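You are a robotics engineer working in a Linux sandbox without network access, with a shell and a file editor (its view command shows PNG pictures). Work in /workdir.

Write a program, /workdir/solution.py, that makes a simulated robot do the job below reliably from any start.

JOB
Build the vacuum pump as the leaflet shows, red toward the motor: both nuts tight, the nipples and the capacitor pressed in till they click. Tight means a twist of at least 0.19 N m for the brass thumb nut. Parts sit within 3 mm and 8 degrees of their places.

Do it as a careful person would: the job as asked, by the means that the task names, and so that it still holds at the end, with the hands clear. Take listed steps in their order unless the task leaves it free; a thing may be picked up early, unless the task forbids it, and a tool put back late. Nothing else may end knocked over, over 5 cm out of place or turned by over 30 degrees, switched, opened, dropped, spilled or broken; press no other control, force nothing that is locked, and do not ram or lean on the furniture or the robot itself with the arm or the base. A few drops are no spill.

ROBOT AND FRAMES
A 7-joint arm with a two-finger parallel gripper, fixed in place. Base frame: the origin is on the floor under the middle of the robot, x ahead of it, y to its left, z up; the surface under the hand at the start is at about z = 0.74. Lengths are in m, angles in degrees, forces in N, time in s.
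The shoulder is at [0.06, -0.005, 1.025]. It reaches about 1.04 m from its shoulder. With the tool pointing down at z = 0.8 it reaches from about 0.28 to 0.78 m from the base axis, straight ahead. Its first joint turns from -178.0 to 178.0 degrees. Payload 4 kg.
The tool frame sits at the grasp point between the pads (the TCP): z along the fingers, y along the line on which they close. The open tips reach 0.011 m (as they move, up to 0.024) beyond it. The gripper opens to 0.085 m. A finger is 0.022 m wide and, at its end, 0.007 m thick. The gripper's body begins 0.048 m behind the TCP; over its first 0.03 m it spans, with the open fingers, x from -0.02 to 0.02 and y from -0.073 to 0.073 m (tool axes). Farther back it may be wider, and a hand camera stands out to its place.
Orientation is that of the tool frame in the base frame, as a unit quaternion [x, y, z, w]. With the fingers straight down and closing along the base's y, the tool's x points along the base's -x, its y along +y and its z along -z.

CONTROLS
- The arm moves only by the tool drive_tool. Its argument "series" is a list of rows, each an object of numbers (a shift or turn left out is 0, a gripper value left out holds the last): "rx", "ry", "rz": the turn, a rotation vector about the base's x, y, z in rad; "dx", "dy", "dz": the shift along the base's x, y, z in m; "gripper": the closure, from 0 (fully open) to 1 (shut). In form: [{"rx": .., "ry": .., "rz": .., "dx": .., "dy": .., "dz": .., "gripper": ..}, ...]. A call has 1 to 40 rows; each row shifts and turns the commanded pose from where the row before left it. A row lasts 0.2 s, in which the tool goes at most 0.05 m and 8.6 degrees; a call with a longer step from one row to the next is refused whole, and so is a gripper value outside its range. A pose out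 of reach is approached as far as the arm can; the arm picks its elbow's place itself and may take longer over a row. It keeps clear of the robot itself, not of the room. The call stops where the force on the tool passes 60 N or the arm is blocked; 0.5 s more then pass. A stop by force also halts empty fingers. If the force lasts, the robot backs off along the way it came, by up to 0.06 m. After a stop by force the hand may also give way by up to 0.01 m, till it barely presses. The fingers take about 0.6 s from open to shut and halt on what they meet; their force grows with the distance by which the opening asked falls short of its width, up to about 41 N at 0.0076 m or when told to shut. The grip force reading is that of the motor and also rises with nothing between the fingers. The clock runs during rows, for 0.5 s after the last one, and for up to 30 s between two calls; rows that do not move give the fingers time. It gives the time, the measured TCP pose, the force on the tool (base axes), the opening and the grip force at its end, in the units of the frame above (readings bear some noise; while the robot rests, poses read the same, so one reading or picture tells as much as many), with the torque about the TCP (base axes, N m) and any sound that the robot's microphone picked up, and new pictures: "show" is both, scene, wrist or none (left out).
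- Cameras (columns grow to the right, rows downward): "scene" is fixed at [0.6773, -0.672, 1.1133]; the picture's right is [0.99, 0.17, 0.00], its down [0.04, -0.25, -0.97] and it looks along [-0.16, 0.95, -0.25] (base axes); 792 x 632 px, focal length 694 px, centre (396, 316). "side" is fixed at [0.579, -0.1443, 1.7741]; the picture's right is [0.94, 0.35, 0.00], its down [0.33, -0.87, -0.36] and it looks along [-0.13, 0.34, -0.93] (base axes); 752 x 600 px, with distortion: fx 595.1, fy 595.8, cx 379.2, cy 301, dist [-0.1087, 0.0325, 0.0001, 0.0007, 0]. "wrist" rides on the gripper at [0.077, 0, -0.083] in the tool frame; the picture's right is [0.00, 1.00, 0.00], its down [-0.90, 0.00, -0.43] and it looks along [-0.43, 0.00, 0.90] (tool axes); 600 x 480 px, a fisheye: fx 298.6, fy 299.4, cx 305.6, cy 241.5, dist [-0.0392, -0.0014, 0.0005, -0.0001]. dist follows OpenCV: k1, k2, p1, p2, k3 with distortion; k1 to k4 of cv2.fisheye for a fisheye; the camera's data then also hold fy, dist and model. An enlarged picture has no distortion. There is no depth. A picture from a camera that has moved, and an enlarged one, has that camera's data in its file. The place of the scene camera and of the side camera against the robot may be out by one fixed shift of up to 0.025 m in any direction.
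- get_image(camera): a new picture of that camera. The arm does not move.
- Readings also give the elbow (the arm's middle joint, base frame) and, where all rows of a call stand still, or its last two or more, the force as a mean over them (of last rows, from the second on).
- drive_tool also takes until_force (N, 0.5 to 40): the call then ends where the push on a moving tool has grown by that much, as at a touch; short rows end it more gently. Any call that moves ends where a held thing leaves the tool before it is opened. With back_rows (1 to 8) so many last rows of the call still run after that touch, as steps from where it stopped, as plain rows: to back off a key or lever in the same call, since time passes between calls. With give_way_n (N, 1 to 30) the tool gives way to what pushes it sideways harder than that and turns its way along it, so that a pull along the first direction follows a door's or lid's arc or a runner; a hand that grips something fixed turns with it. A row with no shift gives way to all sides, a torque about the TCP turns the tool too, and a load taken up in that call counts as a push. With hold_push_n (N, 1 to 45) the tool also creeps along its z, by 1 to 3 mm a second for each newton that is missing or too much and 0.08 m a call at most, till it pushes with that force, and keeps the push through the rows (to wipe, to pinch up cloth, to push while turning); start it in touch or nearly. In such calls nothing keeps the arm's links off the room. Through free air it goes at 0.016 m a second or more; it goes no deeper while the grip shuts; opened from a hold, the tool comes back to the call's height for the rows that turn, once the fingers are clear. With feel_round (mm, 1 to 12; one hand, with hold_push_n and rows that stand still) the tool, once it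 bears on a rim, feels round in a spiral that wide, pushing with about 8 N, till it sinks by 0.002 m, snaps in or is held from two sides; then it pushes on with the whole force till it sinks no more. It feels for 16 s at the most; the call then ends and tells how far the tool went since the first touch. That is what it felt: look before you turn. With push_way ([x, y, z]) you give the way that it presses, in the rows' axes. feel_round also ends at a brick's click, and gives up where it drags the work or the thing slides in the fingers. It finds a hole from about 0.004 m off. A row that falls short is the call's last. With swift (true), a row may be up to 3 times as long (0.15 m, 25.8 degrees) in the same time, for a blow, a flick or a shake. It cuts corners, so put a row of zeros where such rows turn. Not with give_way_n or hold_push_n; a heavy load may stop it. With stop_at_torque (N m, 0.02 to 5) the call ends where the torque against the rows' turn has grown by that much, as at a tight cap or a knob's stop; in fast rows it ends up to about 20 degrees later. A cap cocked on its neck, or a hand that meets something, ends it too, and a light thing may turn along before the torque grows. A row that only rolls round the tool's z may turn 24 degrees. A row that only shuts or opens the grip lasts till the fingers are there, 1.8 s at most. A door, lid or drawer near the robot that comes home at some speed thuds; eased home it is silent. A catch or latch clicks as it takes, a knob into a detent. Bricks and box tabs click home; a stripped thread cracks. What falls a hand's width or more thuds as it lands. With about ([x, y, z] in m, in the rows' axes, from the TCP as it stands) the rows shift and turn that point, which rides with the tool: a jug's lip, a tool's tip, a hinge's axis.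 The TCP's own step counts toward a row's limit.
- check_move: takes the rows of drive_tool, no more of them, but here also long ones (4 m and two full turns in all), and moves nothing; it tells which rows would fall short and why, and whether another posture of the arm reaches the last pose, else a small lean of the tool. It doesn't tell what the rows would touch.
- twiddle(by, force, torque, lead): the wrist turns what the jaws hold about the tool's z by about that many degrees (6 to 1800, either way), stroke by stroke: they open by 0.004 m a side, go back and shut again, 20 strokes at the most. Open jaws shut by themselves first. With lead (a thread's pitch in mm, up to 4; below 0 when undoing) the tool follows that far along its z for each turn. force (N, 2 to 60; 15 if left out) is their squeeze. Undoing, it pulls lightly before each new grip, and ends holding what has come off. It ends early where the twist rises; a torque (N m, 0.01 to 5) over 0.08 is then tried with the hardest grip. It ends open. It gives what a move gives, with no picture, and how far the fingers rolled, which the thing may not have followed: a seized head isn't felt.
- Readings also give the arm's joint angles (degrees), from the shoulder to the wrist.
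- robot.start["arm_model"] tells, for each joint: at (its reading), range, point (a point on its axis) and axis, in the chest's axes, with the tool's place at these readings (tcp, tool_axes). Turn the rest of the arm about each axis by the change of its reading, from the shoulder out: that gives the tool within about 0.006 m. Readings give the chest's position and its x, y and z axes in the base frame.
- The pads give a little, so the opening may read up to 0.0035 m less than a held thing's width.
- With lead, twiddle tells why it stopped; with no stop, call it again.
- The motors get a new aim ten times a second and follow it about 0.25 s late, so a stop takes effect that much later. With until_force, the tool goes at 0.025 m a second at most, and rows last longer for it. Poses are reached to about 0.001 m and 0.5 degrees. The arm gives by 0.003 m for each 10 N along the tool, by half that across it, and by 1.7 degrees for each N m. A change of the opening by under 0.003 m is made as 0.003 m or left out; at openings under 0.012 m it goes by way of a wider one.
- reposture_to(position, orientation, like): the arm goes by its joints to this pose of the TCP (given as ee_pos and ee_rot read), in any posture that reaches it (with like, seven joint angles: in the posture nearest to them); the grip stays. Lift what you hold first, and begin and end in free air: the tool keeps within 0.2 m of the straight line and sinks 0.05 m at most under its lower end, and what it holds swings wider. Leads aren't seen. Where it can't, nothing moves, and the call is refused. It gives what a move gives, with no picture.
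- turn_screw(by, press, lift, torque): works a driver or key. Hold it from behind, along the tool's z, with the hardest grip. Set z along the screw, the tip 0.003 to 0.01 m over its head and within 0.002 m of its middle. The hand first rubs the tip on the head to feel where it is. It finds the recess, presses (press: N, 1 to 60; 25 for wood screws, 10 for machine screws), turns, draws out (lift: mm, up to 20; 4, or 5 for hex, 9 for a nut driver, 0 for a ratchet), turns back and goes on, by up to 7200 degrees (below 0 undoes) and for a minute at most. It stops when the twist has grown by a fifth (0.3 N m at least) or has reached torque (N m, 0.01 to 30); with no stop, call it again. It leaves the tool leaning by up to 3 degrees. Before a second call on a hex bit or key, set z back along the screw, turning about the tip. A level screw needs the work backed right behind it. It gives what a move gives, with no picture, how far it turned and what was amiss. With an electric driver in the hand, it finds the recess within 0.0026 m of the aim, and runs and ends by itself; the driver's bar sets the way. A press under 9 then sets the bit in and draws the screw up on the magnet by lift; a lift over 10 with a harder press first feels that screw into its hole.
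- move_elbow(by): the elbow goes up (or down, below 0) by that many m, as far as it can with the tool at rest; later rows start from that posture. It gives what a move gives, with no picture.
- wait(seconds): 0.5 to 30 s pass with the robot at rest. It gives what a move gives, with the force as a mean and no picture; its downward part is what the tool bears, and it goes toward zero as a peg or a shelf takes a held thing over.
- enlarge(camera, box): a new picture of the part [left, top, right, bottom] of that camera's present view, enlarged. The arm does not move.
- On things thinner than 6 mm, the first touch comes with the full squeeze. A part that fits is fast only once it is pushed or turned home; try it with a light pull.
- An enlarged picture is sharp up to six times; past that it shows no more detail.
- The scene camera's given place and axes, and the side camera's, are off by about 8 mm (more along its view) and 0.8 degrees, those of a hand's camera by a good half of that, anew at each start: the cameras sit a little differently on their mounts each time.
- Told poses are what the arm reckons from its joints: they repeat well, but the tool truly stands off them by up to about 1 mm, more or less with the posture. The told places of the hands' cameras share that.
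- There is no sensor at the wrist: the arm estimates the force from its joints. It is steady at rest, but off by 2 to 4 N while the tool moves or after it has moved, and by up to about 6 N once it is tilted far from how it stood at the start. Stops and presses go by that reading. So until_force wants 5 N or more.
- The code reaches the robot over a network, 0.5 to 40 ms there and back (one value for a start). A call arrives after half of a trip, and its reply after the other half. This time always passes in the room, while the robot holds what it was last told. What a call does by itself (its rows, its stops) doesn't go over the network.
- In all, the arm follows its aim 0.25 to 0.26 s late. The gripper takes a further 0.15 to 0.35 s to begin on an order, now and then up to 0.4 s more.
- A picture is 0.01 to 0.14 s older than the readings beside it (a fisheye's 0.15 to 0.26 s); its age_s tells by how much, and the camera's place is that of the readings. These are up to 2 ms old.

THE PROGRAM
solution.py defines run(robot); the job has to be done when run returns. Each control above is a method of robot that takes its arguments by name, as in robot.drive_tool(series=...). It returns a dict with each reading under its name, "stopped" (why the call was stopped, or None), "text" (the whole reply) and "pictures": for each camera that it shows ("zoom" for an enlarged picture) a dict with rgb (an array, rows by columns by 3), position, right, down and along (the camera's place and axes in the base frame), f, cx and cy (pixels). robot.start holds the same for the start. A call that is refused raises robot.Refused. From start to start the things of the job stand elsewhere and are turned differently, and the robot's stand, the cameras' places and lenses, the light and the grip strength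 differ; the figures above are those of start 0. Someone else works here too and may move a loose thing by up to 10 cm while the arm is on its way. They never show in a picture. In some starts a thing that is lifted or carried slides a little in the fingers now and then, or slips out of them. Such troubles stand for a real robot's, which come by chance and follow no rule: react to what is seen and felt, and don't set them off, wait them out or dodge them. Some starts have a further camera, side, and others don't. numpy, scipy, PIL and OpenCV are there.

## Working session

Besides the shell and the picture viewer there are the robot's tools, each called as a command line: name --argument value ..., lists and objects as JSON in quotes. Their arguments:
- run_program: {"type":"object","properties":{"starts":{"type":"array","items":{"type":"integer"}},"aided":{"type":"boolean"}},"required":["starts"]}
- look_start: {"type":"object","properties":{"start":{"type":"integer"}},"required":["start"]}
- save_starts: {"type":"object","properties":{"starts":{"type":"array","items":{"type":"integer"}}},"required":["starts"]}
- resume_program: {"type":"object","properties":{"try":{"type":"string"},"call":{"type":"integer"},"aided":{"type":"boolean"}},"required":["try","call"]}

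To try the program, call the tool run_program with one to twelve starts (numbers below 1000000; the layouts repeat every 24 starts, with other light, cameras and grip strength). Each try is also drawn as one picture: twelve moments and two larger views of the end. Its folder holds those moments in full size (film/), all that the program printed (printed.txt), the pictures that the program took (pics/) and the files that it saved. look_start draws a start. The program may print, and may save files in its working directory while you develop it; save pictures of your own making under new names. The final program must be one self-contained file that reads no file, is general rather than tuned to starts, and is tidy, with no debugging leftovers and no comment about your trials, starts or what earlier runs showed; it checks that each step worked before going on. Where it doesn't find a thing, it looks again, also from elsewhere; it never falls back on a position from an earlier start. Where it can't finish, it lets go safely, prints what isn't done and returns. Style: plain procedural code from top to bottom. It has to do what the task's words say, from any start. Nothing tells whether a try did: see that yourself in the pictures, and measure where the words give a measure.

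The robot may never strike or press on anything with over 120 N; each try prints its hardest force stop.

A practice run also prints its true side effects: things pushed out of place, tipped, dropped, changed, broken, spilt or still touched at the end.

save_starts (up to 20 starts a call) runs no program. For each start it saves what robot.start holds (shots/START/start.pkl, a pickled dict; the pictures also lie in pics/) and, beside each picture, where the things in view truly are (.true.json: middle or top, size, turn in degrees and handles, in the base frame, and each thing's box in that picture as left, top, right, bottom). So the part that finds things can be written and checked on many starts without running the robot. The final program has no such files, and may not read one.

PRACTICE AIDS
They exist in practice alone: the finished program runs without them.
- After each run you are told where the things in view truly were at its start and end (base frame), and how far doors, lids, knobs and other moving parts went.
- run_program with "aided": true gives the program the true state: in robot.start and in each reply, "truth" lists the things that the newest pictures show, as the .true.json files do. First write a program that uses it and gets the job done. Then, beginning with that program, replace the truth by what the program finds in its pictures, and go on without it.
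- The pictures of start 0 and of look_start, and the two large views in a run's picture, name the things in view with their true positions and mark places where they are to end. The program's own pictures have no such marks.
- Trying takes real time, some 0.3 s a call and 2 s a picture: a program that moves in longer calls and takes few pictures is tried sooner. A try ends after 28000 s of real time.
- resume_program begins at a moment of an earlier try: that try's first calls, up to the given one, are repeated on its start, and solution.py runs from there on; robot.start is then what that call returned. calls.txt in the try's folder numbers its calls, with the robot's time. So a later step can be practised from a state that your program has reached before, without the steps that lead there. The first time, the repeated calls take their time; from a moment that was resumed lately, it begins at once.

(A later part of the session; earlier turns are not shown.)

```bash
cd /workdir && cat src/g_search.py src/e_travel.py
```

```text
# ---------------------------------------------------------------- finding the loose parts

def model_of(name):
    return MODELS[PARTS[name][0]]


def middle_of(part):
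    return apply(part["pose"], part["model"]["middle"])


def ground(job, point):
    """The height of the highest flat thing under a point: the table, the board, or a plate of the pump."""
    local = apply(inverse(job["pump"]), point)
    levels = [(shape, 0) for shape in (BASE_PLATE, BOARD, MODELS["body"]["shapes"][1])]
    levels += [(model_of(name)["shapes"][0], place[2]) for name, place in STEPS[:len(job["built"])] if not model_of(name)["round"]]
    tops = [foot + shape["profile"][-1, 1] for shape, foot in levels if core_distance(shape, local) < shape["profile"][-1, 0] + 1]
    return job["pump"][2, 3] + max([-10] + [top for top in tops if top < max(local[2], 11)])


def resting(model, place, yaw, tilt):
    """The pose of a part that rests at this tilt with its middle over a place."""
    pose = turn("z", yaw) @ turn("y", tilt) @ shift(*-model["middle"])
    return pose_of(place) @ raised(pose, -apply(pose, model_points(model))[:, 2].min())


def turned(model, pose, spin):
    """The pose after a turn about the part's middle, in the part's axes."""
    return pose @ shift(*model["middle"]) @ spin @ shift(*-model["middle"])


def plan_view(job, view):
    """The picture as seen straight down from the same place, at 0.6 mm to the pixel on the board."""
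    eye, height, size = view["camera"][:3, 3], job["pump"][2, 3] + 8, len(view["rgb"])
    camera = pose_of(eye) @ turn("z", heading(view["camera"][:3, 0])) @ turn("x", 180)
    corners = apply(inverse(camera), on_level(view, size * np.array([(0, 0), (1, 0), (0, 1), (1, 1)]), height))[:, :2]
    middle = apply(inverse(camera), on_level(view, (size / 2, size / 2), height))[:2]
    corners = np.clip(corners, middle - 200, middle + 200) / 0.6
    plan = {"camera": camera, "f": (eye[2] - height) / 0.6, "centre": -corners.min(axis=0), "grain": view["grain"],
            "height": height}
    places = on_level(plan, np.dstack(np.meshgrid(*map(np.arange, 6 * np.ceil(np.ptp(corners, axis=0) / 6)))), height)
    pixels = project(view, places)
    plan["rgb"], plan["tone"] = sample(view["rgb"], pixels), sample(view["tone"], pixels)
    plan["open"] = (((pixels > 0) & (pixels < size)).all(axis=2)
                    & (core_distance(TABLE_TOP, apply(inverse(job["pump"]), places)) < 15)).astype(np.uint8)
    plan["unknown"] = plan["open"].copy()
    for finger in finger_boxes(view["gap"]):
        cover(plan, apply(view["tool"], box_points([finger], 100)))
    return plan


def plan_pixels(plan, points):
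    return np.round(np.clip(project(plan, points), -9000, 9000)).astype(np.int32)


def cover(plan, points):
    """Takes the patch that the points span off the plan."""
    patch = cv2.convexHull(plan_pixels(plan, points))
    cv2.fillConvexPoly(plan["open"], patch, 0)
    cv2.fillConvexPoly(plan["unknown"], patch, 0)
    cv2.polylines(plan["unknown"], [patch], True, 0, 6)


def blank_out(plans, things):
    """Takes known things off the plans; of low and wide ones, on which a part may lie, only the edges."""
    for plan, (model, pose) in product(plans, things):
        for shape in model["shapes"]:
            frame = pose if shape["frame"] is None else pose @ shape["frame"]
            rings = [apply(frame, ring(shape, r + model["play"], z, 4)[0]) for r, z, _ in shape["profile"]]
            if shape["cut"] or (shape["core"].min() > 10 and rings[-1][:, 2].max() < TABLE + 45):
                cv2.polylines(plan["unknown"], [plan_pixels(plan, points) for points in rings], True, 0, 6)
            else:
                cover(plan, np.vstack(rings))


def plans_of(job, views):
    plans = [plan_view(job, view) for view in views]
    blank_out(plans, obstacles(job))
    return plans


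def likely_places(plan, model, colour, tilt):
    """Where the part's outline from above lies best on the plan, as (score, place, yaw)."""
    shrink = 2 if model["round"] else 3
    side = int(model["radius"] / 0.6)
    gate = (plan["open"] & (cv2.blur(colour_map(plan, colour).astype(np.float32), (side, side)) > 0.15))[::shrink, ::shrink]
    if not gate.any():
        return []
    left, top, width, height = cv2.boundingRect(gate)
    maps, pose = edge_maps(plan, shrink), resting(model, (0, 0, 0), 0, tilt)
    points, tangents, _ = outline(model, apply(inverse(pose), (0, 0, 400)))
    every = max(1, len(points) // 80)
    points, normals = apply(pose, points[::every]), np.cross(tangents[::every] @ pose[:3, :3].T, UP)
    yaws = range(0, 180, 5) if not model["round"] else range(0, 360, 10) if tilt % 180 else [0]
    spins = [(inverse(plan["camera"]) @ turn("z", yaw))[:2, :3].T for yaw in yaws]
    scores = np.array([match(maps, points @ spin / 0.6 / shrink + (left, top), normals @ spin, (height, width)) for spin in spins])
    best = peaks(scores.max(axis=0) * gate[top:top + height, left:left + width], 4, model["radius"] / 0.6 / shrink)
    return [(score, on_level(plan, ((u + left) * shrink, (v + top) * shrink), plan["height"]), yaws[scores[:, v, u].argmax()])
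            for score, (u, v) in best if score > 0.2]


def things_near(job, model, pose):
    """The known things that may hide some of a part."""
    parts = [part for part in job["loose"]
             if np.linalg.norm(middle_of(part) - pose[:3, 3]) < part["model"]["radius"] + model["radius"] + 15]
    things = [(BENCH, raised(job["pump"], -1.5))]
    if np.linalg.norm(pose[:3, 3] - job["pump"][:3, 3]) < 170:
        parts += [part for part in job["built"] if not part["model"]["round"]]
        things += job["fixed"][:1]
    return things + [(part["model"], part["pose"]) for part in parts]


def sweep(views, model, poses, within, others):
    """Shifts poses with one middle to where the outline lies best on all the pictures together. Gives (score, pose) for each."""
    middle, cell = apply(poses[0], model["middle"]), max(0.6, model["radius"] / 40)
    level = np.arange(-within, within, cell)
    shifts = np.stack(np.meshgrid(level, level, np.arange(-12, 22, 1.5)), -1).reshape(len(level), -1, 3)
    moves = [np.float32(project(view, middle + shifts) - project(view, middle)) for view in views]
    found = []
    for pose in poses:
        total = 0.03 * (shifts[..., 2] == 0)
        for view, moved in zip(views, moves):
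            scores, shrink = shift_scores(view, model, pose, within + 14, cell, others)
            total += sample(scores + cv2.dilate(scores, np.ones((3, 3))), moved / shrink + len(scores) // 2) / (2 * len(views))
        found.append((total.max(), pose_of(shifts.reshape(-1, 3)[total.argmax()]) @ pose))
    return found


def likelihood(views, model, pose, others):
    """The edge support of a pose, lessened if the pictures show little of it; 0 if it lies inside another thing."""
    for other, place in others:
        if inside(other["shapes"], apply(inverse(place) @ pose, model_points(model)), 1.5).mean() > 0.1:
            return 0.0
    seen = sum(share_in_sight(view, model, pose, others) for view in views)
    return edge_support(views, model, pose, others) * min(1, seen / 1.3)


def pin_down(job, views, name, pose, within):
    """Fits a part that lies near a pose. Gives the part with a score from 0 to 1."""
    model, tilts = model_of(name), PARTS[name][2]
    others = things_near(job, model, pose)
    views = [view for view in views if in_sight(view, apply(raised(pose, 4), model_points(model)[::5]), others).mean() > 0.45]
    if not model["round"]:
        spins = [turn("x", roll) @ turn("y", pitch) for roll, pitch in [(0, 0), (-13, 0), (13, 0), (0, -9), (0, 9)]]
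    elif abs(pose[2, 2]) > 0.8:
        spins = [np.eye(4)] + [turn("z", way) @ turn("x", 22) for way in range(0, 360, 90)]
    else:
        spins = [twist(np.r_[0, 0, 0, pose[2, :3] * np.radians(yaw)]) for yaw in range(0, 360, 12)]
    reaches = (2, 1.2, 0.8, 0.5) if model["round"] else (4, 3, 2, 1.2, 0.7)
    found = []
    for _, guess in best_of(sweep(views, model, [turned(model, pose, spin) for spin in spins], within, others), 2):
        free = fit(views, model, guess, (3, 3, 3, 8, 8, 8), reaches, others)
        tilt = min(tilts, key=lambda rest: abs(rest - angle(free[:3, 2], UP)))
        middle = apply(free, model["middle"])
        flat = resting(model, (*middle[:2], ground(job, middle)), heading(free[:3, 2 if tilt % 180 else 0]), tilt)
        flat = fit(views, model, flat, (3, 3, 0.05, 0.01, 0.01, 8), reaches, others)
        found += [(likelihood(views, model, free, others), free), (1.08 * likelihood(views, model, flat, others), flat)]
    support, pose = best_of(found, 1)[0]
    if not model["round"]:
        # All plates have the same rim and stud holes; only their further shapes tell them apart.
        support *= min(1, edge_support(views, model, pose, others, first_shape=3) / 0.6)
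    if any(np.linalg.norm(middle_of(part) - apply(pose, model["middle"])) < 8 for part in job["loose"] + job["built"]
           if part["model"]["round"] and model["round"]):
        support = 0.0
    if name == "head" and views and port_colours(views, pose) < 0:
        pose = pose @ turn("z", 180)
    if model is MODELS["valve"] and dot_on_top(views, pose) < 0:
        pose = turned(model, pose, turn("x", 180))
    return make_part(name, pose, support, views)


def make_part(name, pose, support, views):
    """A part as the pictures show it; its score counts its edges and its colour."""
    model = model_of(name)
    share = max([0] + [colour_share(view, apply(pose, model_points(model)), PARTS[name][1]) for view in views])
    part = {"name": name, "model": model, "pose": pose, "score": support * min(1, share / 0.4)}
    part["views"] = views  # dev
    return part


def dot_on_top(views, pose):
    """Above 0 if the valve's dark dot is on the end that the pose has on top."""
    votes = 0
    for view, (height, sign) in product(views, [(15, 1), (0, -1)]):
        dot = apply(pose, ring(solid([(2, height)]), 2, height, 1)[0])
        if angle(sign * pose[:3, 2], view["camera"][:3, 3] - dot[0]) < 72:
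            votes += sign * (colour_share(view, dot, "grey") - 0.2)
    return votes


def port_colours(views, pose):
    """Near 1 if the head's red port is on its -x side, near -1 if it is on the other."""
    ports = [apply(pose, ring(solid([(9, 21)], (x, 0)), 9, 21, 3)[0]) for x in (-PORT, PORT)]
    return np.mean([sign * (colour_share(view, port, "red") - colour_share(view, port, "blue"))
                    for view in views for sign, port in zip((1, -1), ports)])


def missing(job):
    """The names of the parts whose places are not known, the largest first."""
    names = [name for name, _ in STEPS]
    for part in job["loose"] + job["built"]:
        names.remove(part["name"])
    return sorted(names, key=lambda name: -model_of(name)["radius"])


def trust(job, name, point):
    """Less than 1 where a closer look has shown that the part is not."""
    return 0.6 ** sum(name == other and np.linalg.norm(point[:2] - place[:2]) < 12 for other, place in job["false finds"])


def candidates(job, views, plans, name, tilts):
    """Fits a part to its likeliest places at each of the tilts. Gives (score, part) pairs."""
    model, tried, found = model_of(name), [], []
    for count, tilt in enumerate(tilts):
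        guesses = [(score * trust(job, name, place), place, yaw) for plan in plans
                   for score, place, yaw in likely_places(plan, model, PARTS[name][1], tilt)]
        for _, place, yaw in best_of(guesses, 40):
            if len(tried) == 4 + 3 * count or any(score > 0.85 for score, _ in found):
                break
            if all(np.linalg.norm(place - other) > 9 for other in tried):
                tried.append(place)
                for rest in tilts:
                    part = pin_down(job, views, name, resting(model, (*place[:2], ground(job, place)), yaw, rest), 12)
                    found.append((part["score"] * trust(job, name, middle_of(part)), part))
    return found


def search(job, views, least=0.45):
    """Looks for the missing parts in the pictures and notes those that it finds, the plain cases first."""
    plans = plans_of(job, views)
    for rests, enough in ((1, max(least, 0.6)), (None, least)):
        for name in missing(job):
            score, part = best_of(candidates(job, views, plans, name, PARTS[name][2][:rests]) + [(0, None)], 1)[0]
            if score > enough:
                job["loose"].append(part)
                blank_out(plans, [(part["model"], part["pose"])])


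def all_turns(model):
    """Turns of a part, 18 degrees apart: any way up if it is round, else up to a steep lean."""
    yaws, steepest = ([0], 180) if model["round"] else (range(0, 180, 9), 54)
    return [turn("z", way) @ turn("y", tilt) @ turn("z", yaw) for tilt in range(0, steepest + 1, 18)
            for way in np.linspace(0, 360, int(19 * np.sin(np.radians(tilt))) + 1, endpoint=False) for yaw in yaws]


def unexplained(job, view, colour):
    """The view with only such edges as border on the colour and belong to no known thing."""
    unknown = cv2.dilate(colour_map(view, colour).astype(np.uint8), np.ones((9, 9), np.uint8))
    for model, pose in obstacles(job):
        points, tangents, _ = edges_in_view(view, model, pose)
        dashes = points[:, None] + tangents[:, None] * model["step"] * np.array([[-0.6], [0.6]])
        cv2.polylines(unknown, list(plan_pixels(view, apply(pose, dashes))), False, 0, 5)
    return dict(view, unknown=unknown, maps={})


def best_place(views, model, pose):
    """Shifts a pose far and wide, and a little up and down, to where most of the pictures show its outline."""
    middle, maps, points = apply(pose, model["middle"]), [], []
    for view in views:
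        scores, shrink = shift_scores(view, model, pose, 135, max(0.8, model["radius"] / 30), ())
        corner = project(view, middle) - len(scores) // 2 * shrink
        maps.append((view, cv2.dilate(scores, np.ones((3, 3))), corner, shrink))
        points += [on_level(view, corner + place * shrink, middle[2] + np.arange(-18, 19, 2)[:, None])
                   for _, place in peaks(scores, 3, 8)]
    points, eye = np.vstack(points), np.mean([view["camera"][:3, 3] for view in views], axis=0)
    scores = [sample(scores, (project(view, points[None]) - corner) / shrink)[0] for view, scores, corner, shrink in maps]
    total = np.sort(scores, axis=0)[-3:].mean(axis=0)
    best = points[total.argmax()]
    return total.max(), pose_of(best) @ tipping(middle - eye, best - eye) @ pose_of(-middle) @ pose


def odd_candidates(job, views, name, middles):
    """Fits a part that may lean on something or lie on the pump, about level with one of the middles."""
    model, tried, found = model_of(name), [], []
    sifted = [unexplained(job, view, PARTS[name][1]) for view in views]
    guesses = [best_place(sifted, model, pose_of(middle) @ spin @ shift(*-model["middle"]))
               for middle, spin in product(middles, all_turns(model))]
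    for score, pose in best_of(guesses, 400):
        middle = apply(pose, model["middle"])
        if len(tried) < 16 and sum(np.linalg.norm(middle - other) < 12 for other in tried) < 4:
            tried.append(middle)
            pose = fit(views, model, pose, (4, 4, 6, 12, 12, 12), np.array([5, 4, 3, 2]) / (2 if model["round"] else 1))
            part = pin_down(job, views, name, pose, 4)
            found.append((part["score"] * trust(job, name, middle_of(part)), part))
            if DEBUG: print(round(score, 2), rel(job, part))  # dev
    return found


def survey(job):
    """Looks over the whole table, each time from other places."""
    views, back = [], heading(job["pump"][:3, 1])
    aside, spin, least = [(0, 0, 0.45), (60, 30, 0.38), (-60, -30, 0.3)][job["surveys"] % 3]
    stations = np.linspace(-430, 360, 6) + aside
    for x in stations if apply(inverse(job["pump"]), job["tool"][:3, 3])[0] < -35 else stations[::-1]:
        point = apply(job["pump"], (x, -120, 0))
        if view_from(job, point, back + spin + 0.3 * wrap(heading(point - job["shoulder"]) - back), 25, (0, 0, 400)):
            views += [look(job, apply(job["pump"], (x, y, 0)), 165) for y in (-110, 105)]
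    job["loose"], job["surveys"] = [], job["surveys"] + 1
    search(job, views, least)
    log(" SURVEY", missing(job), [round(part["score"], 2) for part in job["loose"]])  # dev


def look_twice(job, point, half, distance):
    """Pictures of a point from its left and its right, or else from where the pump does not hide it."""
    yaw, stations = heading(point - job["shoulder"]), []
    for pitch, side in product((25, 0, 45), (-1, 1)):
        place = np.array([side / 3, -0.2, 1]) * distance
        ray = np.outer(range(20, 150, 8), unit((hand_down(yaw, pitch) @ job["camera"])[:3, :3] @ -place))
        stations.append((min(8, clearance(built(job), pose_of(point), ray)), pitch, place))
    return [look(job, point, half) for _, pitch, place in best_of(stations, 2) if view_from(job, point, yaw, pitch, place)]


def look_closely(job, part):
    """The part as close pictures show it, in whichever way it rests. If two leave doubt, two more are taken."""
    name, model, middle = part["name"], part["model"], middle_of(part)
    views = look_twice(job, middle, model["radius"] + 20, 210)
    seen = pin_down(job, views, name, part["pose"], 10)
    if seen["score"] < 0.8:
        seen = best_of(candidates(job, views, plans_of(job, views), name, PARTS[name][2]) + [(seen["score"], seen)], 1)[0][1]
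    log("   close", name, seen["score"], round(angle(seen["pose"][:3, 2], UP)))  # dev
    if 0.35 < seen["score"] < 0.7:
        middle, yaw = middle_of(seen), heading(middle - job["shoulder"])
        views += [look(job, middle, model["radius"] + 20) for pitch, place in [(0, (0, -30, 210)), (40, (0, -80, 210))]
                  if view_from(job, middle, yaw, pitch, place)]
        seen = pin_down(job, views, name, seen["pose"], 6)
        log("   closer", name, seen["score"], round(angle(seen["pose"][:3, 2], UP)))  # dev
    note("found", name, views, seen["pose"])  # dev
    return seen


def forget(job, part):
    job["loose"] = [other for other in job["loose"] if other is not part]


def look_round(job, point, lost=None):
    """Looks for the missing parts round a point, near the pump also from behind it; for a lost one, in any pose."""
    point, yaw = np.r_[point[:2], job["pump"][2, 3]], heading(point - job["shoulder"])
    count = 4 if np.linalg.norm(point - job["pump"][:3, 3]) < 150 else 2
    views = [look(job, point, 150) for pitch, side in [(25, -1), (25, 1), (0, 1), (0, -1)][:count]
             if view_from(job, point, yaw, pitch, (110 * side, -70, 340))]
    search(job, views, 0.62 if lost else 0.45)
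    if lost in missing(job) and views:
        found = odd_candidates(job, views, lost, point + np.outer((12, 42, 72, 102)[:count], UP))
        score, part = best_of(found + candidates(job, views, plans_of(job, views), lost, PARTS[lost][2]), 1)[0]
        log(" ONPUMP", score, six(inverse(job["pump"]) @ part["pose"]))  # dev
        job["loose"] += [part] if score > 0.45 else []
    log(" ROUND", missing(job))  # dev


def confirm(job, part, least):
    """Measures how a known part lies now. If it has gone, looks round for it and gives None."""
    forget(job, part)
    seen = look_closely(job, part)
    if seen["score"] > least:
        job["loose"].append(seen)
        return seen
    if seen["score"] < 0.56:
        job["false finds"].append((part["name"], middle_of(part)))
    if max(part["score"], seen["score"]) >= 0.56:
        look_round(job, middle_of(part))
    return None


def nearest(parts, point):
    return sorted(parts, key=lambda part: np.linalg.norm(middle_of(part) - point))


def locate(job, name):
    """Finds a loose part of this name."""
    for least in (0.65, 0.62, 0.6, 0.56):
        if not any(part["name"] == name for part in job["loose"]):
            survey(job)
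        known = nearest([part for part in job["loose"] if part["name"] == name], job["tool"][:3, 3])
        if not known:
            break
        part = confirm(job, known[0], least)
        if part is not None:
            return part
    raise Setback("it is nowhere to be seen")


# ---------------------------------------------------------------- keeping clear of things

def distance_to(model, pose, points):
    """The least distance of the points from the model, holes not counted; at most 50."""
    points = apply(inverse(pose), points)
    points = points[np.linalg.norm(points - model["middle"], axis=1) < model["radius"] + 60]
    least = 50.0
    for shape in model["shapes"]:
        if len(points) and not shape["cut"]:
            local = points if shape["frame"] is None else apply(inverse(shape["frame"]), points)
            radii, heights = shape["profile"][:, :1], shape["profile"][:, 1:2]
            out = core_distance(shape, local) - np.maximum(radii[1:], radii[:-1])
            over = np.maximum(heights[:-1] - local[:, 2], local[:, 2] - heights[1:])
            gaps = np.where((out > 0) & (over > 0), np.hypot(out, over), np.maximum(out, over))
            least = min(least, gaps.min())
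    return least


def built(job, without=None):
    """The pump as far as it is built, as (model, pose) pairs."""
    return [job["fixed"][0]] + [(part["model"], part["pose"]) for part in job["built"] if part is not without]


def obstacles(job, without=None):
    """Every known thing as a (model, pose) pair."""
    parts = [part for part in job["loose"] + job["built"] if part is not without]
    return job["fixed"] + [(part["model"], part["pose"]) for part in parts]


def clearance(things, tool, points):
    world = apply(tool, points)
    low, high = world.min(axis=0), world.max(axis=0)
    return min([distance_to(model, pose, world) for model, pose in things
                if np.linalg.norm(pose[:3, 3] - np.clip(pose[:3, 3], low, high)) < 2 * model["radius"] + 25] + [50.0])


def raised(pose, height):
    return shift(z=height) @ pose


def carried_points(job):
    """The hand's points, with those of the part that it holds."""
    part = job["held"]
    points = hand_points(job["gap"])
    return points if part is None else np.vstack([points, apply(part["in_hand"], model_points(part["model"]))])


def reposture(job, tool):
    call(job, "reposture_to", position=(tool[:3, 3] / 1000).tolist(), like=posture(job, tool).tolist(),
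         orientation=Rotation.from_matrix(tool[:3, :3]).as_quat().tolist())
    job["aim"], job["still"] = tool, False


def route(job, goal):
    """Poses that swing the arm by its joints to the goal, lifted over whatever is in the way. A part is carried low."""
    start, things, points = job["aim"], obstacles(job), carried_points(job)
    first, last = posture(job, start), posture(job, goal)
    if last is None:
        raise Setback("a place is out of reach")
    first = job["joints"] if first is None else first
    count = int(max(np.abs(last - first).max() / 7, np.linalg.norm(goal[:3, 3] - start[:3, 3]) / 28)) + 2
    path = [start] + [forward(job, joints)[0] for joints in np.linspace(first, last, count)[1:-1]] + [goal]
    heights = np.linspace(start[2, 3], goal[2, 3], count)
    if job["held"] is not None:
        heights[1:-1] = heights.min()
    for index, tool in enumerate(path):
        while clearance(things, raised(tool, heights[index] - tool[2, 3]), points) < 14:
            heights[index] += 12
    heights = np.minimum(np.maximum.accumulate(heights), np.maximum.accumulate(heights[::-1])[::-1])
    heights = np.max([heights, np.r_[heights[1:], 0] - 12, np.r_[0, heights[:-1]] - 12], axis=0)
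    return [raised(tool, height - tool[2, 3]) for tool, height in zip(path, heights)] + [goal]


def try_travel(job, goal):
    """Takes the hand to a pose in free air. If the arm has wound itself up, it starts afresh from high above."""
    for _ in range(3):
        stopped = move(job, *route(job, goal), step=45 if job["held"] is None else 20)
        if abs(job["joints"][2]) > 30:
            call(job, "move_elbow", by=0.2)
        if stopped or job["joints"][5] < 0:
            log("   UNWIND", job["joints"], posture(job, goal))  # dev
            move(job, raised(job["aim"], 60), until_force=15)
            move(job, *route(job, ready_pose(job)), step=45)
            reposture(job, ready_pose(job))
        elif arrived(job, goal):
            job["aim"] = raised(goal, job["tool"][2, 3] - goal[2, 3])
            return True
        else:
            log("   OFF", six(inverse(goal) @ job["tool"]), job["joints"])  # dev
            job["aim"] = job["tool"]
    return False


def travel(job, goal):
    if not try_travel(job, goal):
        raise Setback("the arm did not get there")


def arrived(job, goal):
    return np.linalg.norm(goal[:3, 3] - job["tool"][:3, 3]) < 3 and np.linalg.norm(rotation_between(job["tool"], goal)) < 0.04


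def ready_pose(job):
    """A pose high over the bench, in the direction in which the arm stands."""
    outward = heading(job["tool"][:3, 3] - job["shoulder"])
    return shift(*job["shoulder"][:2], TABLE + 370) @ turn("z", outward) @ shift(470) @ hand_down(0, 25)
```

```bash
cd /workdir && cat src/c_fit.py src/f_find.py; cat dev/ev.sh dev/emb.py dev/x.py dev/ed.py
```

```text
# ---------------------------------------------------------------- what a model looks like

def core_distance(shape, points):
    local = np.abs(points[..., :2] - shape["at"]) - shape["core"]
    return np.hypot(np.maximum(local[..., 0], 0), np.maximum(local[..., 1], 0))


def inside(shapes, points, margin=0.0):
    """Which points lie in the material, by more than the margin."""
    result = np.zeros(points.shape[:-1], bool)
    for shape in shapes:
        local = points if shape["frame"] is None else apply(inverse(shape["frame"]), points)
        radii, heights = shape["profile"][:, 0], shape["profile"][:, 1]
        gap = -margin if shape["cut"] else margin
        near = (local[..., 2] > heights[0] + gap) & (local[..., 2] < heights[-1] - gap)
        near &= result if shape["cut"] else ~result
        some = local[near]
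        hit = core_distance(shape, some) < np.interp(some[:, 2], heights, radii) - gap
        result[near] = hit != shape["cut"]
    return result


def ring(shape, radius, height, step):
    """Points and tangents round a shape at one height."""
    a, b = shape["core"]
    count = max(3, int(np.pi / 2 * radius / step))
    points, normals = [], []
    for quarter, (sx, sy) in enumerate([(1, 1), (-1, 1), (-1, -1), (1, -1)]):
        angles = (quarter + (np.arange(count) + 0.5) / count) * np.pi / 2
        out = np.c_[np.cos(angles), np.sin(angles)]
        side = np.round([-np.sin(quarter * np.pi / 2), np.cos(quarter * np.pi / 2)])
        length = 2 * (b if quarter % 2 else a)
        along = (np.arange(int(length / step)) + 0.5) * length / max(int(length / step), 1)
        corner = np.array([sx * a, sy * b])
        points += [corner + radius * out, corner + radius * side + np.outer(along, [-side[1], side[0]])]
        normals += [out, np.tile(side, (len(along), 1))]
    points, normals = np.vstack(points) + shape["at"], np.vstack(normals)
    flat = np.zeros(len(points))
    return np.c_[points, flat + height], np.c_[-normals[:, 1], normals[:, 0], flat]


def flanks(shape, eye, step):
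    """The lines along which a shape's wall turns away from the eye."""
    lines = []
    for (r0, z0, _), (r1, z1, _) in zip(shape["profile"], shape["profile"][1:]):
        if shape["cut"] or z1 - z0 < 3:
            continue
        share = (np.arange(int((z1 - z0) / step) + 1) + 0.5) / (int((z1 - z0) / step) + 1)
        for signs in [(1, 1), (-1, 1), (-1, -1), (1, -1)] if shape["core"].any() else [(0, 0)]:
            centre = shape["at"] + shape["core"] * signs
            away = eye[:2] - centre
            cosine = (r0 + (r1 - r0) * (eye[2] - z0) / (z1 - z0)) / max(np.linalg.norm(away), 1e-6)
            for side in (-1, 1) if abs(cosine) < 1 else ():
                phi = np.arctan2(away[1], away[0]) + side * np.arccos(cosine)
                out = np.array([np.cos(phi), np.sin(phi)])
                if (out * signs >= 0).all():
                    low, high = np.r_[centre + r0 * out, z0], np.r_[centre + r1 * out, z1]
                    lines.append((low + np.outer(share, high - low), np.tile(unit(high - low), (len(share), 1))))
    return lines


def outline(model, eye):
    """The model's edges that an eye in the model's frame sees: points, tangents, and the numbers of their shapes."""
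    points, tangents, numbers = [], [], []
    for count, shape in enumerate(model["shapes"]):
        frame = np.eye(4) if shape["frame"] is None else shape["frame"]
        if "rings" not in shape:
            shape["rings"] = [ring(shape, r, z, min(model["step"], 0.3 * (r + shape["core"][1])))
                              for r, z, drawn in shape["profile"] if drawn]
        for line, along in shape["rings"] + flanks(shape, apply(inverse(frame), eye), model["step"]):
            points.append(apply(frame, line))
            tangents.append(along @ frame[:3, :3].T)
            numbers.append(np.full(len(line), count))
    points, tangents, numbers = np.vstack(points), np.vstack(tangents), np.concatenate(numbers)
    steps = np.geomspace(0.3, 2 * model["radius"], 22)
    rays = points[:, None] + unit(eye - points)[:, None] * steps[:, None]
    seen = ~inside(model["shapes"], rays, 0.04).any(axis=1)
    return points[seen], tangents[seen], numbers[seen]


def project(view, points):
    local = apply(inverse(view["camera"]), points)
    return local[..., :2] / np.maximum(local[..., 2:], 1.0) * view["f"] + view["centre"]


def sample(image, pixels):
    """The image's values at rows of pixel places."""
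    pixels = np.asarray(pixels, np.float32)
    return cv2.remap(image, pixels[..., 0], pixels[..., 1], cv2.INTER_LINEAR, borderMode=cv2.BORDER_REPLICATE)


def in_sight(view, points, others=()):
    """Which points lie in the picture, hidden neither by the hand nor by other (model, pose) pairs."""
    pixels = project(view, points)
    seen = ((pixels > 4) & (pixels < np.array(view["rgb"].shape[1::-1]) - 5)).all(axis=1)
    to_tool = inverse(view["tool"])
    eye, local = apply(to_tool, view["camera"][:3, 3]), apply(to_tool, points)
    for frame, half in finger_boxes(view["gap"]):
        start = apply(frame, eye)
        way = apply(frame, local) - start + 1e-9
        first, second = (-half - 0.5 - start) / way, (half + 0.5 - start) / way
        enter, leave = np.minimum(first, second).max(axis=1), np.maximum(first, second).min(axis=1)
        seen &= ~((enter < leave) & (enter < 1) & (leave > 0))
    for model, pose in others:
        local = apply(inverse(pose), points)
        way = unit(apply(inverse(pose), view["camera"][:3, 3]) - local)
        rays = local[:, None] + way[:, None] * np.r_[0.3:10:0.8, 10:140:3][:, None]
        seen &= ~inside(model["shapes"], rays, -0.2).any(axis=1)
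    return seen


def edges_in_view(view, model, pose, others=()):
    points, tangents, numbers = outline(model, apply(inverse(pose), view["camera"][:3, 3]))
    seen = in_sight(view, apply(pose, points), others)
    return points[seen], tangents[seen], numbers[seen]


def share_in_sight(view, model, pose, others=()):
    points = outline(model, apply(inverse(pose), view["camera"][:3, 3]))[0]
    return in_sight(view, apply(pose, points), others).mean()


def edge_pixels(view, pose, points, tangents):
    """Where model edges lie in the picture, and their normals there."""
    pixels = project(view, apply(pose, points))
    along = unit(project(view, apply(pose, points + 0.05 * tangents)) - pixels)
    return pixels, np.c_[along[:, 1], -along[:, 0]]


def mm_per_pixel(view, point):
    return apply(inverse(view["camera"]), point)[2] / view["f"]


# ---------------------------------------------------------------- fitting models to pictures

def find_steps(view, pixels, normals, reach):
    """The three clearest colour steps along each normal: their offsets in pixels and their worth (0..1)."""
    offsets = np.arange(-int(reach) - 2, int(reach) + 3)
    line = pixels[:, None] + normals[:, None] * offsets[:, None]
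    along = np.c_[-normals[:, 1], normals[:, 0]][:, None]
    left, middle, right = (sample(view["tone"], line + side * along) for side in (-2, 0, 2))
    profile = (left + middle + right) / 3
    across = np.linalg.norm(profile[:, 2:] - profile[:, :-2], axis=2) / 2
    lengthwise = np.linalg.norm(right - left, axis=2)[:, 2:-2] / 4
    before, peak, after = across[:, :-2], across[:, 1:-1], across[:, 2:]
    is_peak = (peak > before) & (peak >= after) & (lengthwise < 0.4 * peak + view["grain"])
    worth = is_peak * peak ** 3 / (peak ** 3 + (2.5 * view["grain"] + 0.3) ** 3)
    worth *= (peak / (peak.max(axis=1, keepdims=True) + 1e-6)) ** 0.3
    place = offsets[2:-2] + np.clip((after - before) / (2 * (2 * peak - before - after) + 1e-6), -0.5, 0.5)
    best = np.argsort(-worth, axis=1)[:, :3]
    return np.take_along_axis(place, best, 1), np.take_along_axis(worth, best, 1)


def nearest_steps(places, worth, moved, spread):
    """For each edge point: how far off its most fitting step is, and how much that step counts."""
    off = places - moved[:, None]
    weight = worth / (1 + (off / spread) ** 2) ** 2
    pick = (np.arange(len(off)), weight.argmax(axis=1))
    return off[pick], weight[pick]


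def pixel_rates(view, world, normals, frame):
    """How edge points move along their normals, in pixels, with a small twist in the given frame."""
    local = apply(inverse(view["camera"]), world)
    rate = np.c_[normals, -(normals * local[:, :2]).sum(axis=1) / local[:, 2]] * view["f"] / local[:, 2:]
    rate = rate @ view["camera"][:3, :3].T @ frame[:3, :3]
    return np.c_[rate, np.cross(apply(inverse(frame), world), rate)]


def solve_steps(rates, places, worth, reach, stiffness, drift):
    """The small change that lays the edges on the steps, held by a spring toward the first guess."""
    change = np.zeros(rates.shape[1])
    for share in (1.0, 0.7, 0.5, 0.4, 0.3, 0.25):
        spread = np.maximum(share * reach, 1.2)
        moved = rates @ change
        off, weight = nearest_steps(places, worth, moved, spread[:, None])
        weighted = rates.T * weight / spread ** 2
        change = np.linalg.solve(weighted @ rates + np.diag(stiffness), weighted @ (off + moved) - stiffness * drift)
    return change


def fit(views, model, pose, slack, reaches=(2.0, 1.0, 0.5), others=(), axes=np.eye(3)):
    """Refines a pose. slack: how far it may be off along (mm) and about (degrees) the given axes."""
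    stiffness = 1 / np.r_[slack[:3], np.radians(slack[3:])] ** 2
    drift = np.zeros(6)
    for reach in reaches:
        frame = pose_of(apply(pose, model["middle"]), axes)
        found = []
        for view in views:
            points, tangents, _ = edges_in_view(view, model, pose, others)
            if len(points) > 5:
                pixels, normals = edge_pixels(view, pose, points, tangents)
                span = np.clip(reach / mm_per_pixel(view, frame[:3, 3]), 3, 60)
                found.append((pixel_rates(view, apply(pose, points), normals, frame),
                              *find_steps(view, pixels, normals, span), np.full(len(points), span)))
        if found:
            change = solve_steps(*map(np.concatenate, zip(*found)), stiffness, drift)
            drift += change
            pose = frame @ twist(change) @ inverse(frame) @ pose
    return pose


def edge_support(views, model, pose, others=(), first_shape=0):
    """The share of the model's visible edges, from one of its shapes on, that the pictures show.

    Edges that fall on one another count once.
    """
    hits = [np.zeros(5)]
    for view in views:
        points, tangents, numbers = edges_in_view(view, model, pose, others)
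        if len(points) > 5:
            (pixels, normals), scale = edge_pixels(view, pose, points, tangents), max(mm_per_pixel(view, pose[:3, 3]), 0.01)
            apart = np.unique(np.round(pixels * scale / (0.7 * model["step"])) @ (1, 1e5), return_index=True)[1]
            near = max(1.3, model["play"] / scale)
            places, worth = find_steps(view, pixels[apart], normals[apart], min(near, 20) + 3)
            hits.append((worth * (np.abs(places) < near)).max(axis=1)[numbers[apart] >= first_shape])
    return np.concatenate(hits).mean()


def make_view(picture, tool, gap, mount):
    """A picture with its camera. mount is the correction of the camera's told place, in the tool frame."""
    told = pose_of(1000 * np.array(picture["position"]), np.c_[picture["right"], picture["down"], picture["along"]])
    rgb = np.ascontiguousarray(picture["rgb"], np.uint8)
    tone = 100 * np.log(cv2.GaussianBlur(np.float32(rgb), (0, 0), 0.9) + 60)
    grain = np.median(np.linalg.norm(tone[::3, 2:] - tone[::3, :-2], axis=2)) / 2
    return {"rgb": rgb, "tone": tone, "grain": grain, "f": picture["f"], "told": told, "tool": tool, "gap": gap,
            "centre": np.array([picture["cx"], picture["cy"]]) - 0.5, "camera": tool @ mount @ inverse(tool) @ told}


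def remount(views, mount):
    for view in views:
        view["camera"] = view["tool"] @ mount @ inverse(view["tool"]) @ view["told"]


def edge_maps(view, shrink):
    """For each of eight directions, a reduced picture of how near a clear edge of that direction is (0..200)."""
    if shrink not in view.setdefault("maps", {}):
        tone = cv2.resize(view["tone"], None, fx=1 / shrink, fy=1 / shrink, interpolation=cv2.INTER_AREA)
        gx, gy = cv2.Scharr(tone, -1, 1, 0) / 32, cv2.Scharr(tone, -1, 0, 1) / 32
        xx, yy, xy = (gx * gx).sum(axis=2), (gy * gy).sum(axis=2), (gx * gy).sum(axis=2)
        size, way = np.sqrt(xx + yy), np.arctan2(2 * xy, xx - yy) / 2
        grid = np.dstack(np.meshgrid(np.arange(size.shape[1]), np.arange(size.shape[0])))
        step = np.dstack([np.cos(way), np.sin(way)])
        crest = (size >= sample(size, grid + step)) & (size >= sample(size, grid - step))
        sharp = np.maximum(size - np.minimum(sample(size, grid + 3 * step), sample(size, grid - 3 * step)), 0)
        worth = crest * sharp ** 2 / (sharp ** 2 + (1.5 * view["grain"] + 1.0) ** 2)
        maps, keep = [], cv2.resize(view["unknown"], size.shape[::-1]) if "unknown" in view else 1
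        for k in range(8):
            near = (worth * np.cos(way - k * np.pi / 8) ** 6).astype(np.float32)
            wide = cv2.dilate(near, cv2.getStructuringElement(cv2.MORPH_CROSS, (3, 3)))
            wider = cv2.dilate(wide, np.ones((3, 3), np.uint8))
            maps.append(np.uint8(50 * near + 90 * wide + 60 * wider) * keep)
        view["maps"][shrink] = maps
    return view["maps"][shrink]


def on_level(view, pixels, height):
    """Where the rays through these pixels meet a level plane."""
    flat = (np.asarray(pixels, float) - view["centre"]) / view["f"]
    rays = np.concatenate([flat, np.ones_like(flat[..., :1])], axis=-1) @ view["camera"][:3, :3].T
    return view["camera"][:3, 3] + rays * (height - view["camera"][2, 3]) / np.minimum(rays[..., 2:], -1e-3)


def match(maps, pixels, normals, size):
    """How well an outline lies on the edge maps when it is shifted right and down by each number of cells."""
    score = np.zeros(size, np.uint16)
    directions = np.round(np.arctan2(normals[:, 1], normals[:, 0]) * 8 / np.pi).astype(int) % 8
    for (u, v), k in zip(np.round(pixels).astype(int).tolist(), directions):
        part = maps[k][max(v, 0):max(v + size[0], 0), max(u, 0):max(u + size[1], 0)]
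        score[max(-v, 0):max(-v, 0) + part.shape[0], max(-u, 0):max(-u, 0) + part.shape[1]] += part
    return np.float32(score) / (200 * len(pixels))


def peaks(score, count, apart):
    """The highest places of a score picture, as (score, column and row)."""
    found = []
    for _ in range(count):
        v, u = np.unravel_index(score.argmax(), score.shape)
        found.append((float(score[v, u]), np.array([u, v])))
        cv2.circle(score, (int(u), int(v)), int(apart), 0, -1)
    return found


def shift_scores(view, model, pose, within, cell, others):
    """How well the model's outline lies on the picture at each shift, no shift in the middle; and the pixels to a cell."""
    scale = max(mm_per_pixel(view, apply(pose, model["middle"])), 0.01)
    shrink = int(np.clip(round(cell / scale), 1, 6))
    reach = min(int(within / scale), len(view["rgb"])) // shrink + 1
    points, tangents, _ = edges_in_view(view, model, pose, others)
    if len(points) < 12:
        return np.zeros((1, 1), np.float32), shrink
    every = max(1, len(points) // 120)
    pixels, normals = edge_pixels(view, pose, points[::every], tangents[::every])
    return match(edge_maps(view, shrink), (pixels + 0.5) / shrink - 0.5 - reach, normals, (2 * reach + 1,) * 2), shrink


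def slide(view, model, pose, within, cell, count=1, others=()):
    """Slides the model's outline over the picture; gives the best (score, pose) on the same level."""
    middle = apply(pose, model["middle"])
    scores, shrink = shift_scores(view, model, pose, within, cell, others)
    corner = project(view, middle) - len(scores) // 2 * shrink
    return [(score, pose_of(on_level(view, corner + place * shrink, middle[2]) - middle) @ pose)
            for score, place in peaks(scores, count, len(scores) * 4 / within) if score > 0]


def colour_map(view, colour):
    """Where the picture has the named colour."""
    if "colours" not in view:
        red, green, blue = np.log(cv2.GaussianBlur(np.float32(view["rgb"]), (0, 0), 1.2) + 5).transpose(2, 0, 1)
        maps = {"red": (red - green > 0.25) & (green - blue < 0.75 * (red - green)), "blue": blue - red > 0.22,
                "green": (green - red > 0.17) & (green - blue > 0.15), "yellow": (green - blue > 0.45) & (red > green - 0.1)}
        maps["grey"] = ~np.any(list(maps.values()), axis=0)
        dark = green < np.percentile(green[::8, ::8], 70) - 0.4
        view["colours"] = dict(maps, black=maps["grey"] & dark, white=maps["grey"] & ~dark)
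    return view["colours"][colour]


def colour_share(view, points, colour):
    """The share of the patch spanned by the points that has the named colour."""
    patch = np.zeros(view["rgb"].shape[:2], np.uint8)
    points = points[in_sight(view, points)]
    if len(points) < 6:
        return 0.0
    cv2.fillConvexPoly(patch, cv2.convexHull(np.round(project(view, points)).astype(np.int32)), 1)
    return colour_map(view, colour)[patch > 0].mean()


# ---------------------------------------------------------------- finding the pump

def pump_in_view(view):
    """The pump's pose in a wide picture from above, with a score that counts the edges of its body and of its board."""
    flat, body, board = make_model([BASE_PLATE], 10, 110, 4), MODELS["body"], make_model([BOARD], 0, 450, 6, 3)
    under = on_level(view, np.array(view["rgb"].shape[1::-1]) * (0.5, 0.3), TABLE + 10)
    guesses = [found for yaw in range(0, 180, 5) for found in slide(view, flat, pose_of(under) @ turn("z", yaw), 700, 3, count=6)
               if 300 < np.linalg.norm(found[1][:2, 3]) < 900]
    about_middle = shift(*BASE_PLATE["at"]) @ turn("z", 180) @ shift(*-BASE_PLATE["at"])
    guesses = [(score * share_in_sight(view, body, pose), pose) for _, guess in best_of(guesses, 60)
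               for way in (guess, guess @ about_middle) for score, pose in slide(view, body, way, 15, 2)]
    found = [(0.0, None)]
    for _, pose in best_of(guesses, 12):
        pose = fit([view], body, pose, (10, 10, 5, 0.1, 0.1, 5), (6, 4, 3))
        around = fit([view], board, pose, (5, 5, 5, 0.3, 0.3, 2), (12, 8, 5))
        supports = [edge_support([view], model, at) * min(1, 1.5 * share_in_sight(view, model, at))
                    for model, at in ((body, pose), (board, around))]
        found.append((np.sqrt(np.prod(supports)), pose))
    return best_of(found, 1)[0]


def best_of(scored, count):
    return sorted(scored, key=lambda entry: -entry[0])[:count]


def view_from(job, point, yaw, pitch, place):
    """Brings the hand camera to where a point has this place in its frame, as near to that yaw and pitch as it can."""
    things, points = obstacles(job), carried_points(job)
    changes = product((0, -25, 25, -50, 50), (0, 10, -10, 20, -20, 30, -30), (1, 1.2, 1.4))
    for spin, tip, farther in sorted(changes, key=lambda change: np.abs(change) @ (1, 2, 150)):
        hand = hand_down(yaw + spin, pitch + tip)
        tool = pose_of(point - apply(hand @ job["mount"] @ job["camera"], np.multiply(place, farther))) @ hand
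        if posture(job, tool, 32) is not None and clearance(things, tool, points) > 25:
            return try_travel(job, tool)
    return False


def set_pump(job, pump):
    job["pump"] = pose_of(pump[:3, 3]) @ turn("z", heading(pump[:3, 0]))
    job["fixed"][:2] = [(MODELS["body"], job["pump"]), (BENCH, job["pump"])]


def find_pump(job):
    """Finds the pump in what the camera sees from high up."""
    score, pump = pump_in_view(look(job, apply(job["tool"] @ job["camera"], (0, 0, 480)), 600))
    if score < 0.42:
        raise Setback("the pump's body does not show")
    set_pump(job, pump)


def find_leaflet(job):
    """Finds the leaflet behind the board, so that the hand keeps clear of it. Gives the picture that showed it."""
    middle = apply(job["pump"], (-35, 200, 100))
    for place in [(0, -100, 480), (120, -60, 520), (-120, -60, 440)]:
        if view_from(job, middle, heading(job["pump"][:3, 1]), 40, place):
            view = look(job, middle, 420)
            guesses = [found for x in range(-200, 140, 40) for yaw in range(-6, 7, 2) for found in
                       slide(view, LEAFLET, job["pump"] @ shift(x, 175, -5) @ turn("z", yaw), 30, 6)]
            pose = fit([view], LEAFLET, best_of(guesses, 1)[0][1], (10, 10, 5, 0.3, 0.3, 2), (12, 8, 5, 3))
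            if edge_support([view], LEAFLET, pose) > 0.45:
                job["fixed"].append((LEAFLET, pose))
                return view
    raise Setback("the leaflet does not show")


CALIBRATION_VIEWS = [(150, -5, (40, 0, 260)), (90, -5, (-40, 0, 280)), (90, 20, (130, -60, 290)),
                     (20, 15, (0, -50, 215)), (0, 25, (170, -120, 330)), (-20, 25, (-170, -20, 300)),
                     (-90, 20, (-130, -60, 290)), (-90, -5, (40, 0, 280)), (-150, 0, (-30, 0, 225))]


def calibrate(job):
    """Looks at the pump from several sides, to learn its pose and how the camera truly sits on the hand."""
    body = MODELS["body"]
    middle = apply(job["pump"], (-25, 8, 45))
    views = [look(job, middle, 100) for yaw, pitch, place in CALIBRATION_VIEWS
             if view_from(job, middle, heading(middle - job["shoulder"]) + yaw, pitch, place)]
    corners = np.array([(x, y, z) for x in (-100, 50) for y in (-40, 70) for z in (10, 80)])

    def mismatch(x, seen):
        remount(views, twist(x[:6]) @ job["mount"])
        wanted = apply(job["pump"] @ twist(np.r_[x[6:9], 0, 0, x[9]]), corners)
        return np.r_[np.ravel([project(view, wanted) - pixels for view, pixels in seen]), x[:3] / 3, x[3:6] * 100]

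    for _ in range(2):
        poses = [(view, fit([view], body, pose, (10, 10, 10, 0.5, 0.5, 3), (4, 3, 2, 1, 0.7)))
                 for view in views for _, pose in slide(view, body, job["pump"], 25, 1.2)]
        seen = [(view, project(view, apply(pose, corners))) for view, pose in poses if edge_support([view], body, pose) > 0.6]
        if len(seen) < 5:
            raise Setback("the pump's body does not show clearly")
        x = least_squares(mismatch, np.zeros(10), loss="soft_l1", f_scale=3, x_scale="jac", args=(seen,)).x
        job["mount"] = twist(x[:6]) @ job["mount"]
        set_pump(job, job["pump"] @ twist(np.r_[x[6:9], 0, 0, x[9]]))
        remount(views, job["mount"])


def measure_bench(job):
    """Finds the things that stay where they are."""
    job["fixed"], job["mount"] = [], np.eye(4)
    find_pump(job)
    view = find_leaflet(job)
    in_camera = inverse(view["camera"]) @ job["fixed"][2][1]
    calibrate(job)
    remount([view], job["mount"])
    pose = view["camera"] @ in_camera
    pose = shift(*pose[:2, 3], job["pump"][2, 3] - 5) @ turn("z", heading(pose[:3, 0]))
    job["fixed"][2] = LEAFLET, fit([view], LEAFLET, pose, (5, 5, 0.2, 0.1, 0.1, 1), (5, 3, 3))


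def find_bench(job):
    """Looks down from high up, and farther to both sides, until the pump and the leaflet are found."""
    about_shoulder = pose_of(job["shoulder"])
    ready = inverse(about_shoulder) @ ready_pose(job)
    for swing in (0, 20, -20, 45, -45, 80, -80):
        try:
            reposture(job, about_shoulder @ turn("z", swing) @ ready)
            measure_bench(job)
            return
        except Setback as setback:
            print(f"Finding the pump: {setback}")
            move(job, raised(job["aim"], ready_pose(job)[2, 3] - job["aim"][2, 3]))
    raise Setback("the pump and its leaflet were not found")


for d in /workdir/runs/$1; do echo "== $(basename $d)"; sh /workdir/dev/show.sh $(basename $d) | grep -E "SETBACK|STOP|UNWIND|OFF|ROUND|SURVEY|MAKE|ONPUMP|SLID|CRASH|END|PRINT (Stop|Not|The|Clear)|Error|line [0-9]${2:+|$2}" | grep -v 'None | snap' | sed 's/\(SURVEY [^]]*]\).*/\1/' | cut -c1-${W:-170}; done
# usage: emb.py job.pkl body.py [skip]  -> solution.py with the job state embedded
import sys,glob,pickle,base64,zlib,numpy as np
j=pickle.load(open(sys.argv[1],'rb'))
def strip(p): return p and {k:(v.tolist() if isinstance(v,np.ndarray) else v) for k,v in p.items() if k not in('model','views')}
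s={'mount':j['mount'].tolist(),'pump':j['pump'].tolist(),'leaf':j['fixed'][2][1].tolist(),'loose':[strip(p) for p in j['loose']],'built':[strip(p) for p in j['built']],'held':strip(j['held'])}
src=''.join(open(f).read() for f in sorted(glob.glob('/workdir/src/*.py')))+open('/workdir/dev/log.py').read()
src+='''
import base64,zlib
def old_job(robot):
    s=pickle.loads(zlib.decompress(base64.b64decode(%r)))
    st=dict(robot.start); st.update(robot.wait(seconds=.5)); st['pictures']=robot.get_image(camera='wrist')['pictures']; st['arm_model']=s['arm']
    class R: start=st
    job=start_job(R); job['robot']=robot; job['mount']=np.array(s['mount']); set_pump(job,np.array(s['pump'])); job['fixed'].append((LEAFLET,np.array(s['leaf'])))
    mk=lambda p: p and dict({k:(np.array(v) if k in('pose','in_hand') else v) for k,v in p.items()},model=model_of(p['name']))
    job['loose']=[mk(p) for p in s['loose']]; job['built']=[mk(p) for p in s['built']]; job['held']=mk(s['held'])
    return job
def finish(job):
    for name,place in STEPS[len(job['built']):]:
        dump(job,'job%%d'%%len(job['built'])); log('STEP',len(job['built']),name); build_step(job,name,place)
def run(robot):
    try: body(old_job(robot))
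    except Exception: log('CRASH',traceback.format_exc())
    log('END real %%.0f'%%(time.time()-_T0))
'''%base64.b64encode(zlib.compress(pickle.dumps(dict(s,arm={'point':(j['arm']['point']/1000).tolist(),'axis':j['arm']['axis'].tolist(),'at':j['arm']['at'].tolist(),'range':j['arm']['range'].tolist(),'tcp':(j['arm']['tool'][:3,3]/1000).tolist(),'tool_axes':j['arm']['tool'][:3,:3].T.tolist()}))))
src+=open(sys.argv[2]).read()+('\nSKIP_NUTS=True\n' if len(sys.argv)>3 else '')
open('/workdir/solution.py','w').write(src)
def body(job):
    name,place=STEPS[12]; p=apply(job['pump'],(-12.5,0,108))
    def tr():
        r=job['robot'].get_image(camera='wrist'); return [(t['centre'],t['tilt'],t['foot_top_z']) for t in r['truth'] if 'red hose' in t['name']]
    for push in (45,35,30,25,20,12,6):
        call(job,'drive_tool',series=[{}]*4,hold_push_n=push); job['still']=False; look(job,p,25); log(push,job['tool'][2,3]-job['pump'][2,3],job['force'],tr())
    job['aim']=job['tool']
    move(job,raised(job['aim'],20)); job['aim']=job['tool']; open_to(job,20)
    tool=tips_over(job,name,place,23,8.7)
    travel(job,raised(tool,25)); tool=settle(job,raised(tool,15))@tool
    feel_to(job,tool); open_to(job,0); log(job['gap'])
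    for push in (15,24,30,35,40,45):
        call(job,'drive_tool',series=[{}]*4,hold_push_n=push); log(push,job['tool'][2,3]-job['pump'][2,3],job['force'],job['clicked'],tr())
    look(job,p,25)
    call(job,'drive_tool',series=[{}]*3,hold_push_n=5); open_to(job,24); job['aim']=job['tool']
    move(job,raised(job['aim'],40))
def sub(f,a,b,n=1):
    f='/workdir/src/'+f
    s=open(f).read(); assert s.count(a)==n,(f,a,s.count(a))
    open(f,'w').write(s.replace(a,b))
def fn(f,name,new):
    """replace a top-level function"""
    import re
    f='/workdir/src/'+f; s=open(f).read()
    m=re.search(r'^def %s\(.*?(?=^\n\n\S|^\n\n\Z|\Z)'%name,s,re.S|re.M); assert m,name
    open(f,'w').write(s[:m.start()]+new.strip('\n')+'\n'+s[m.end():])
```

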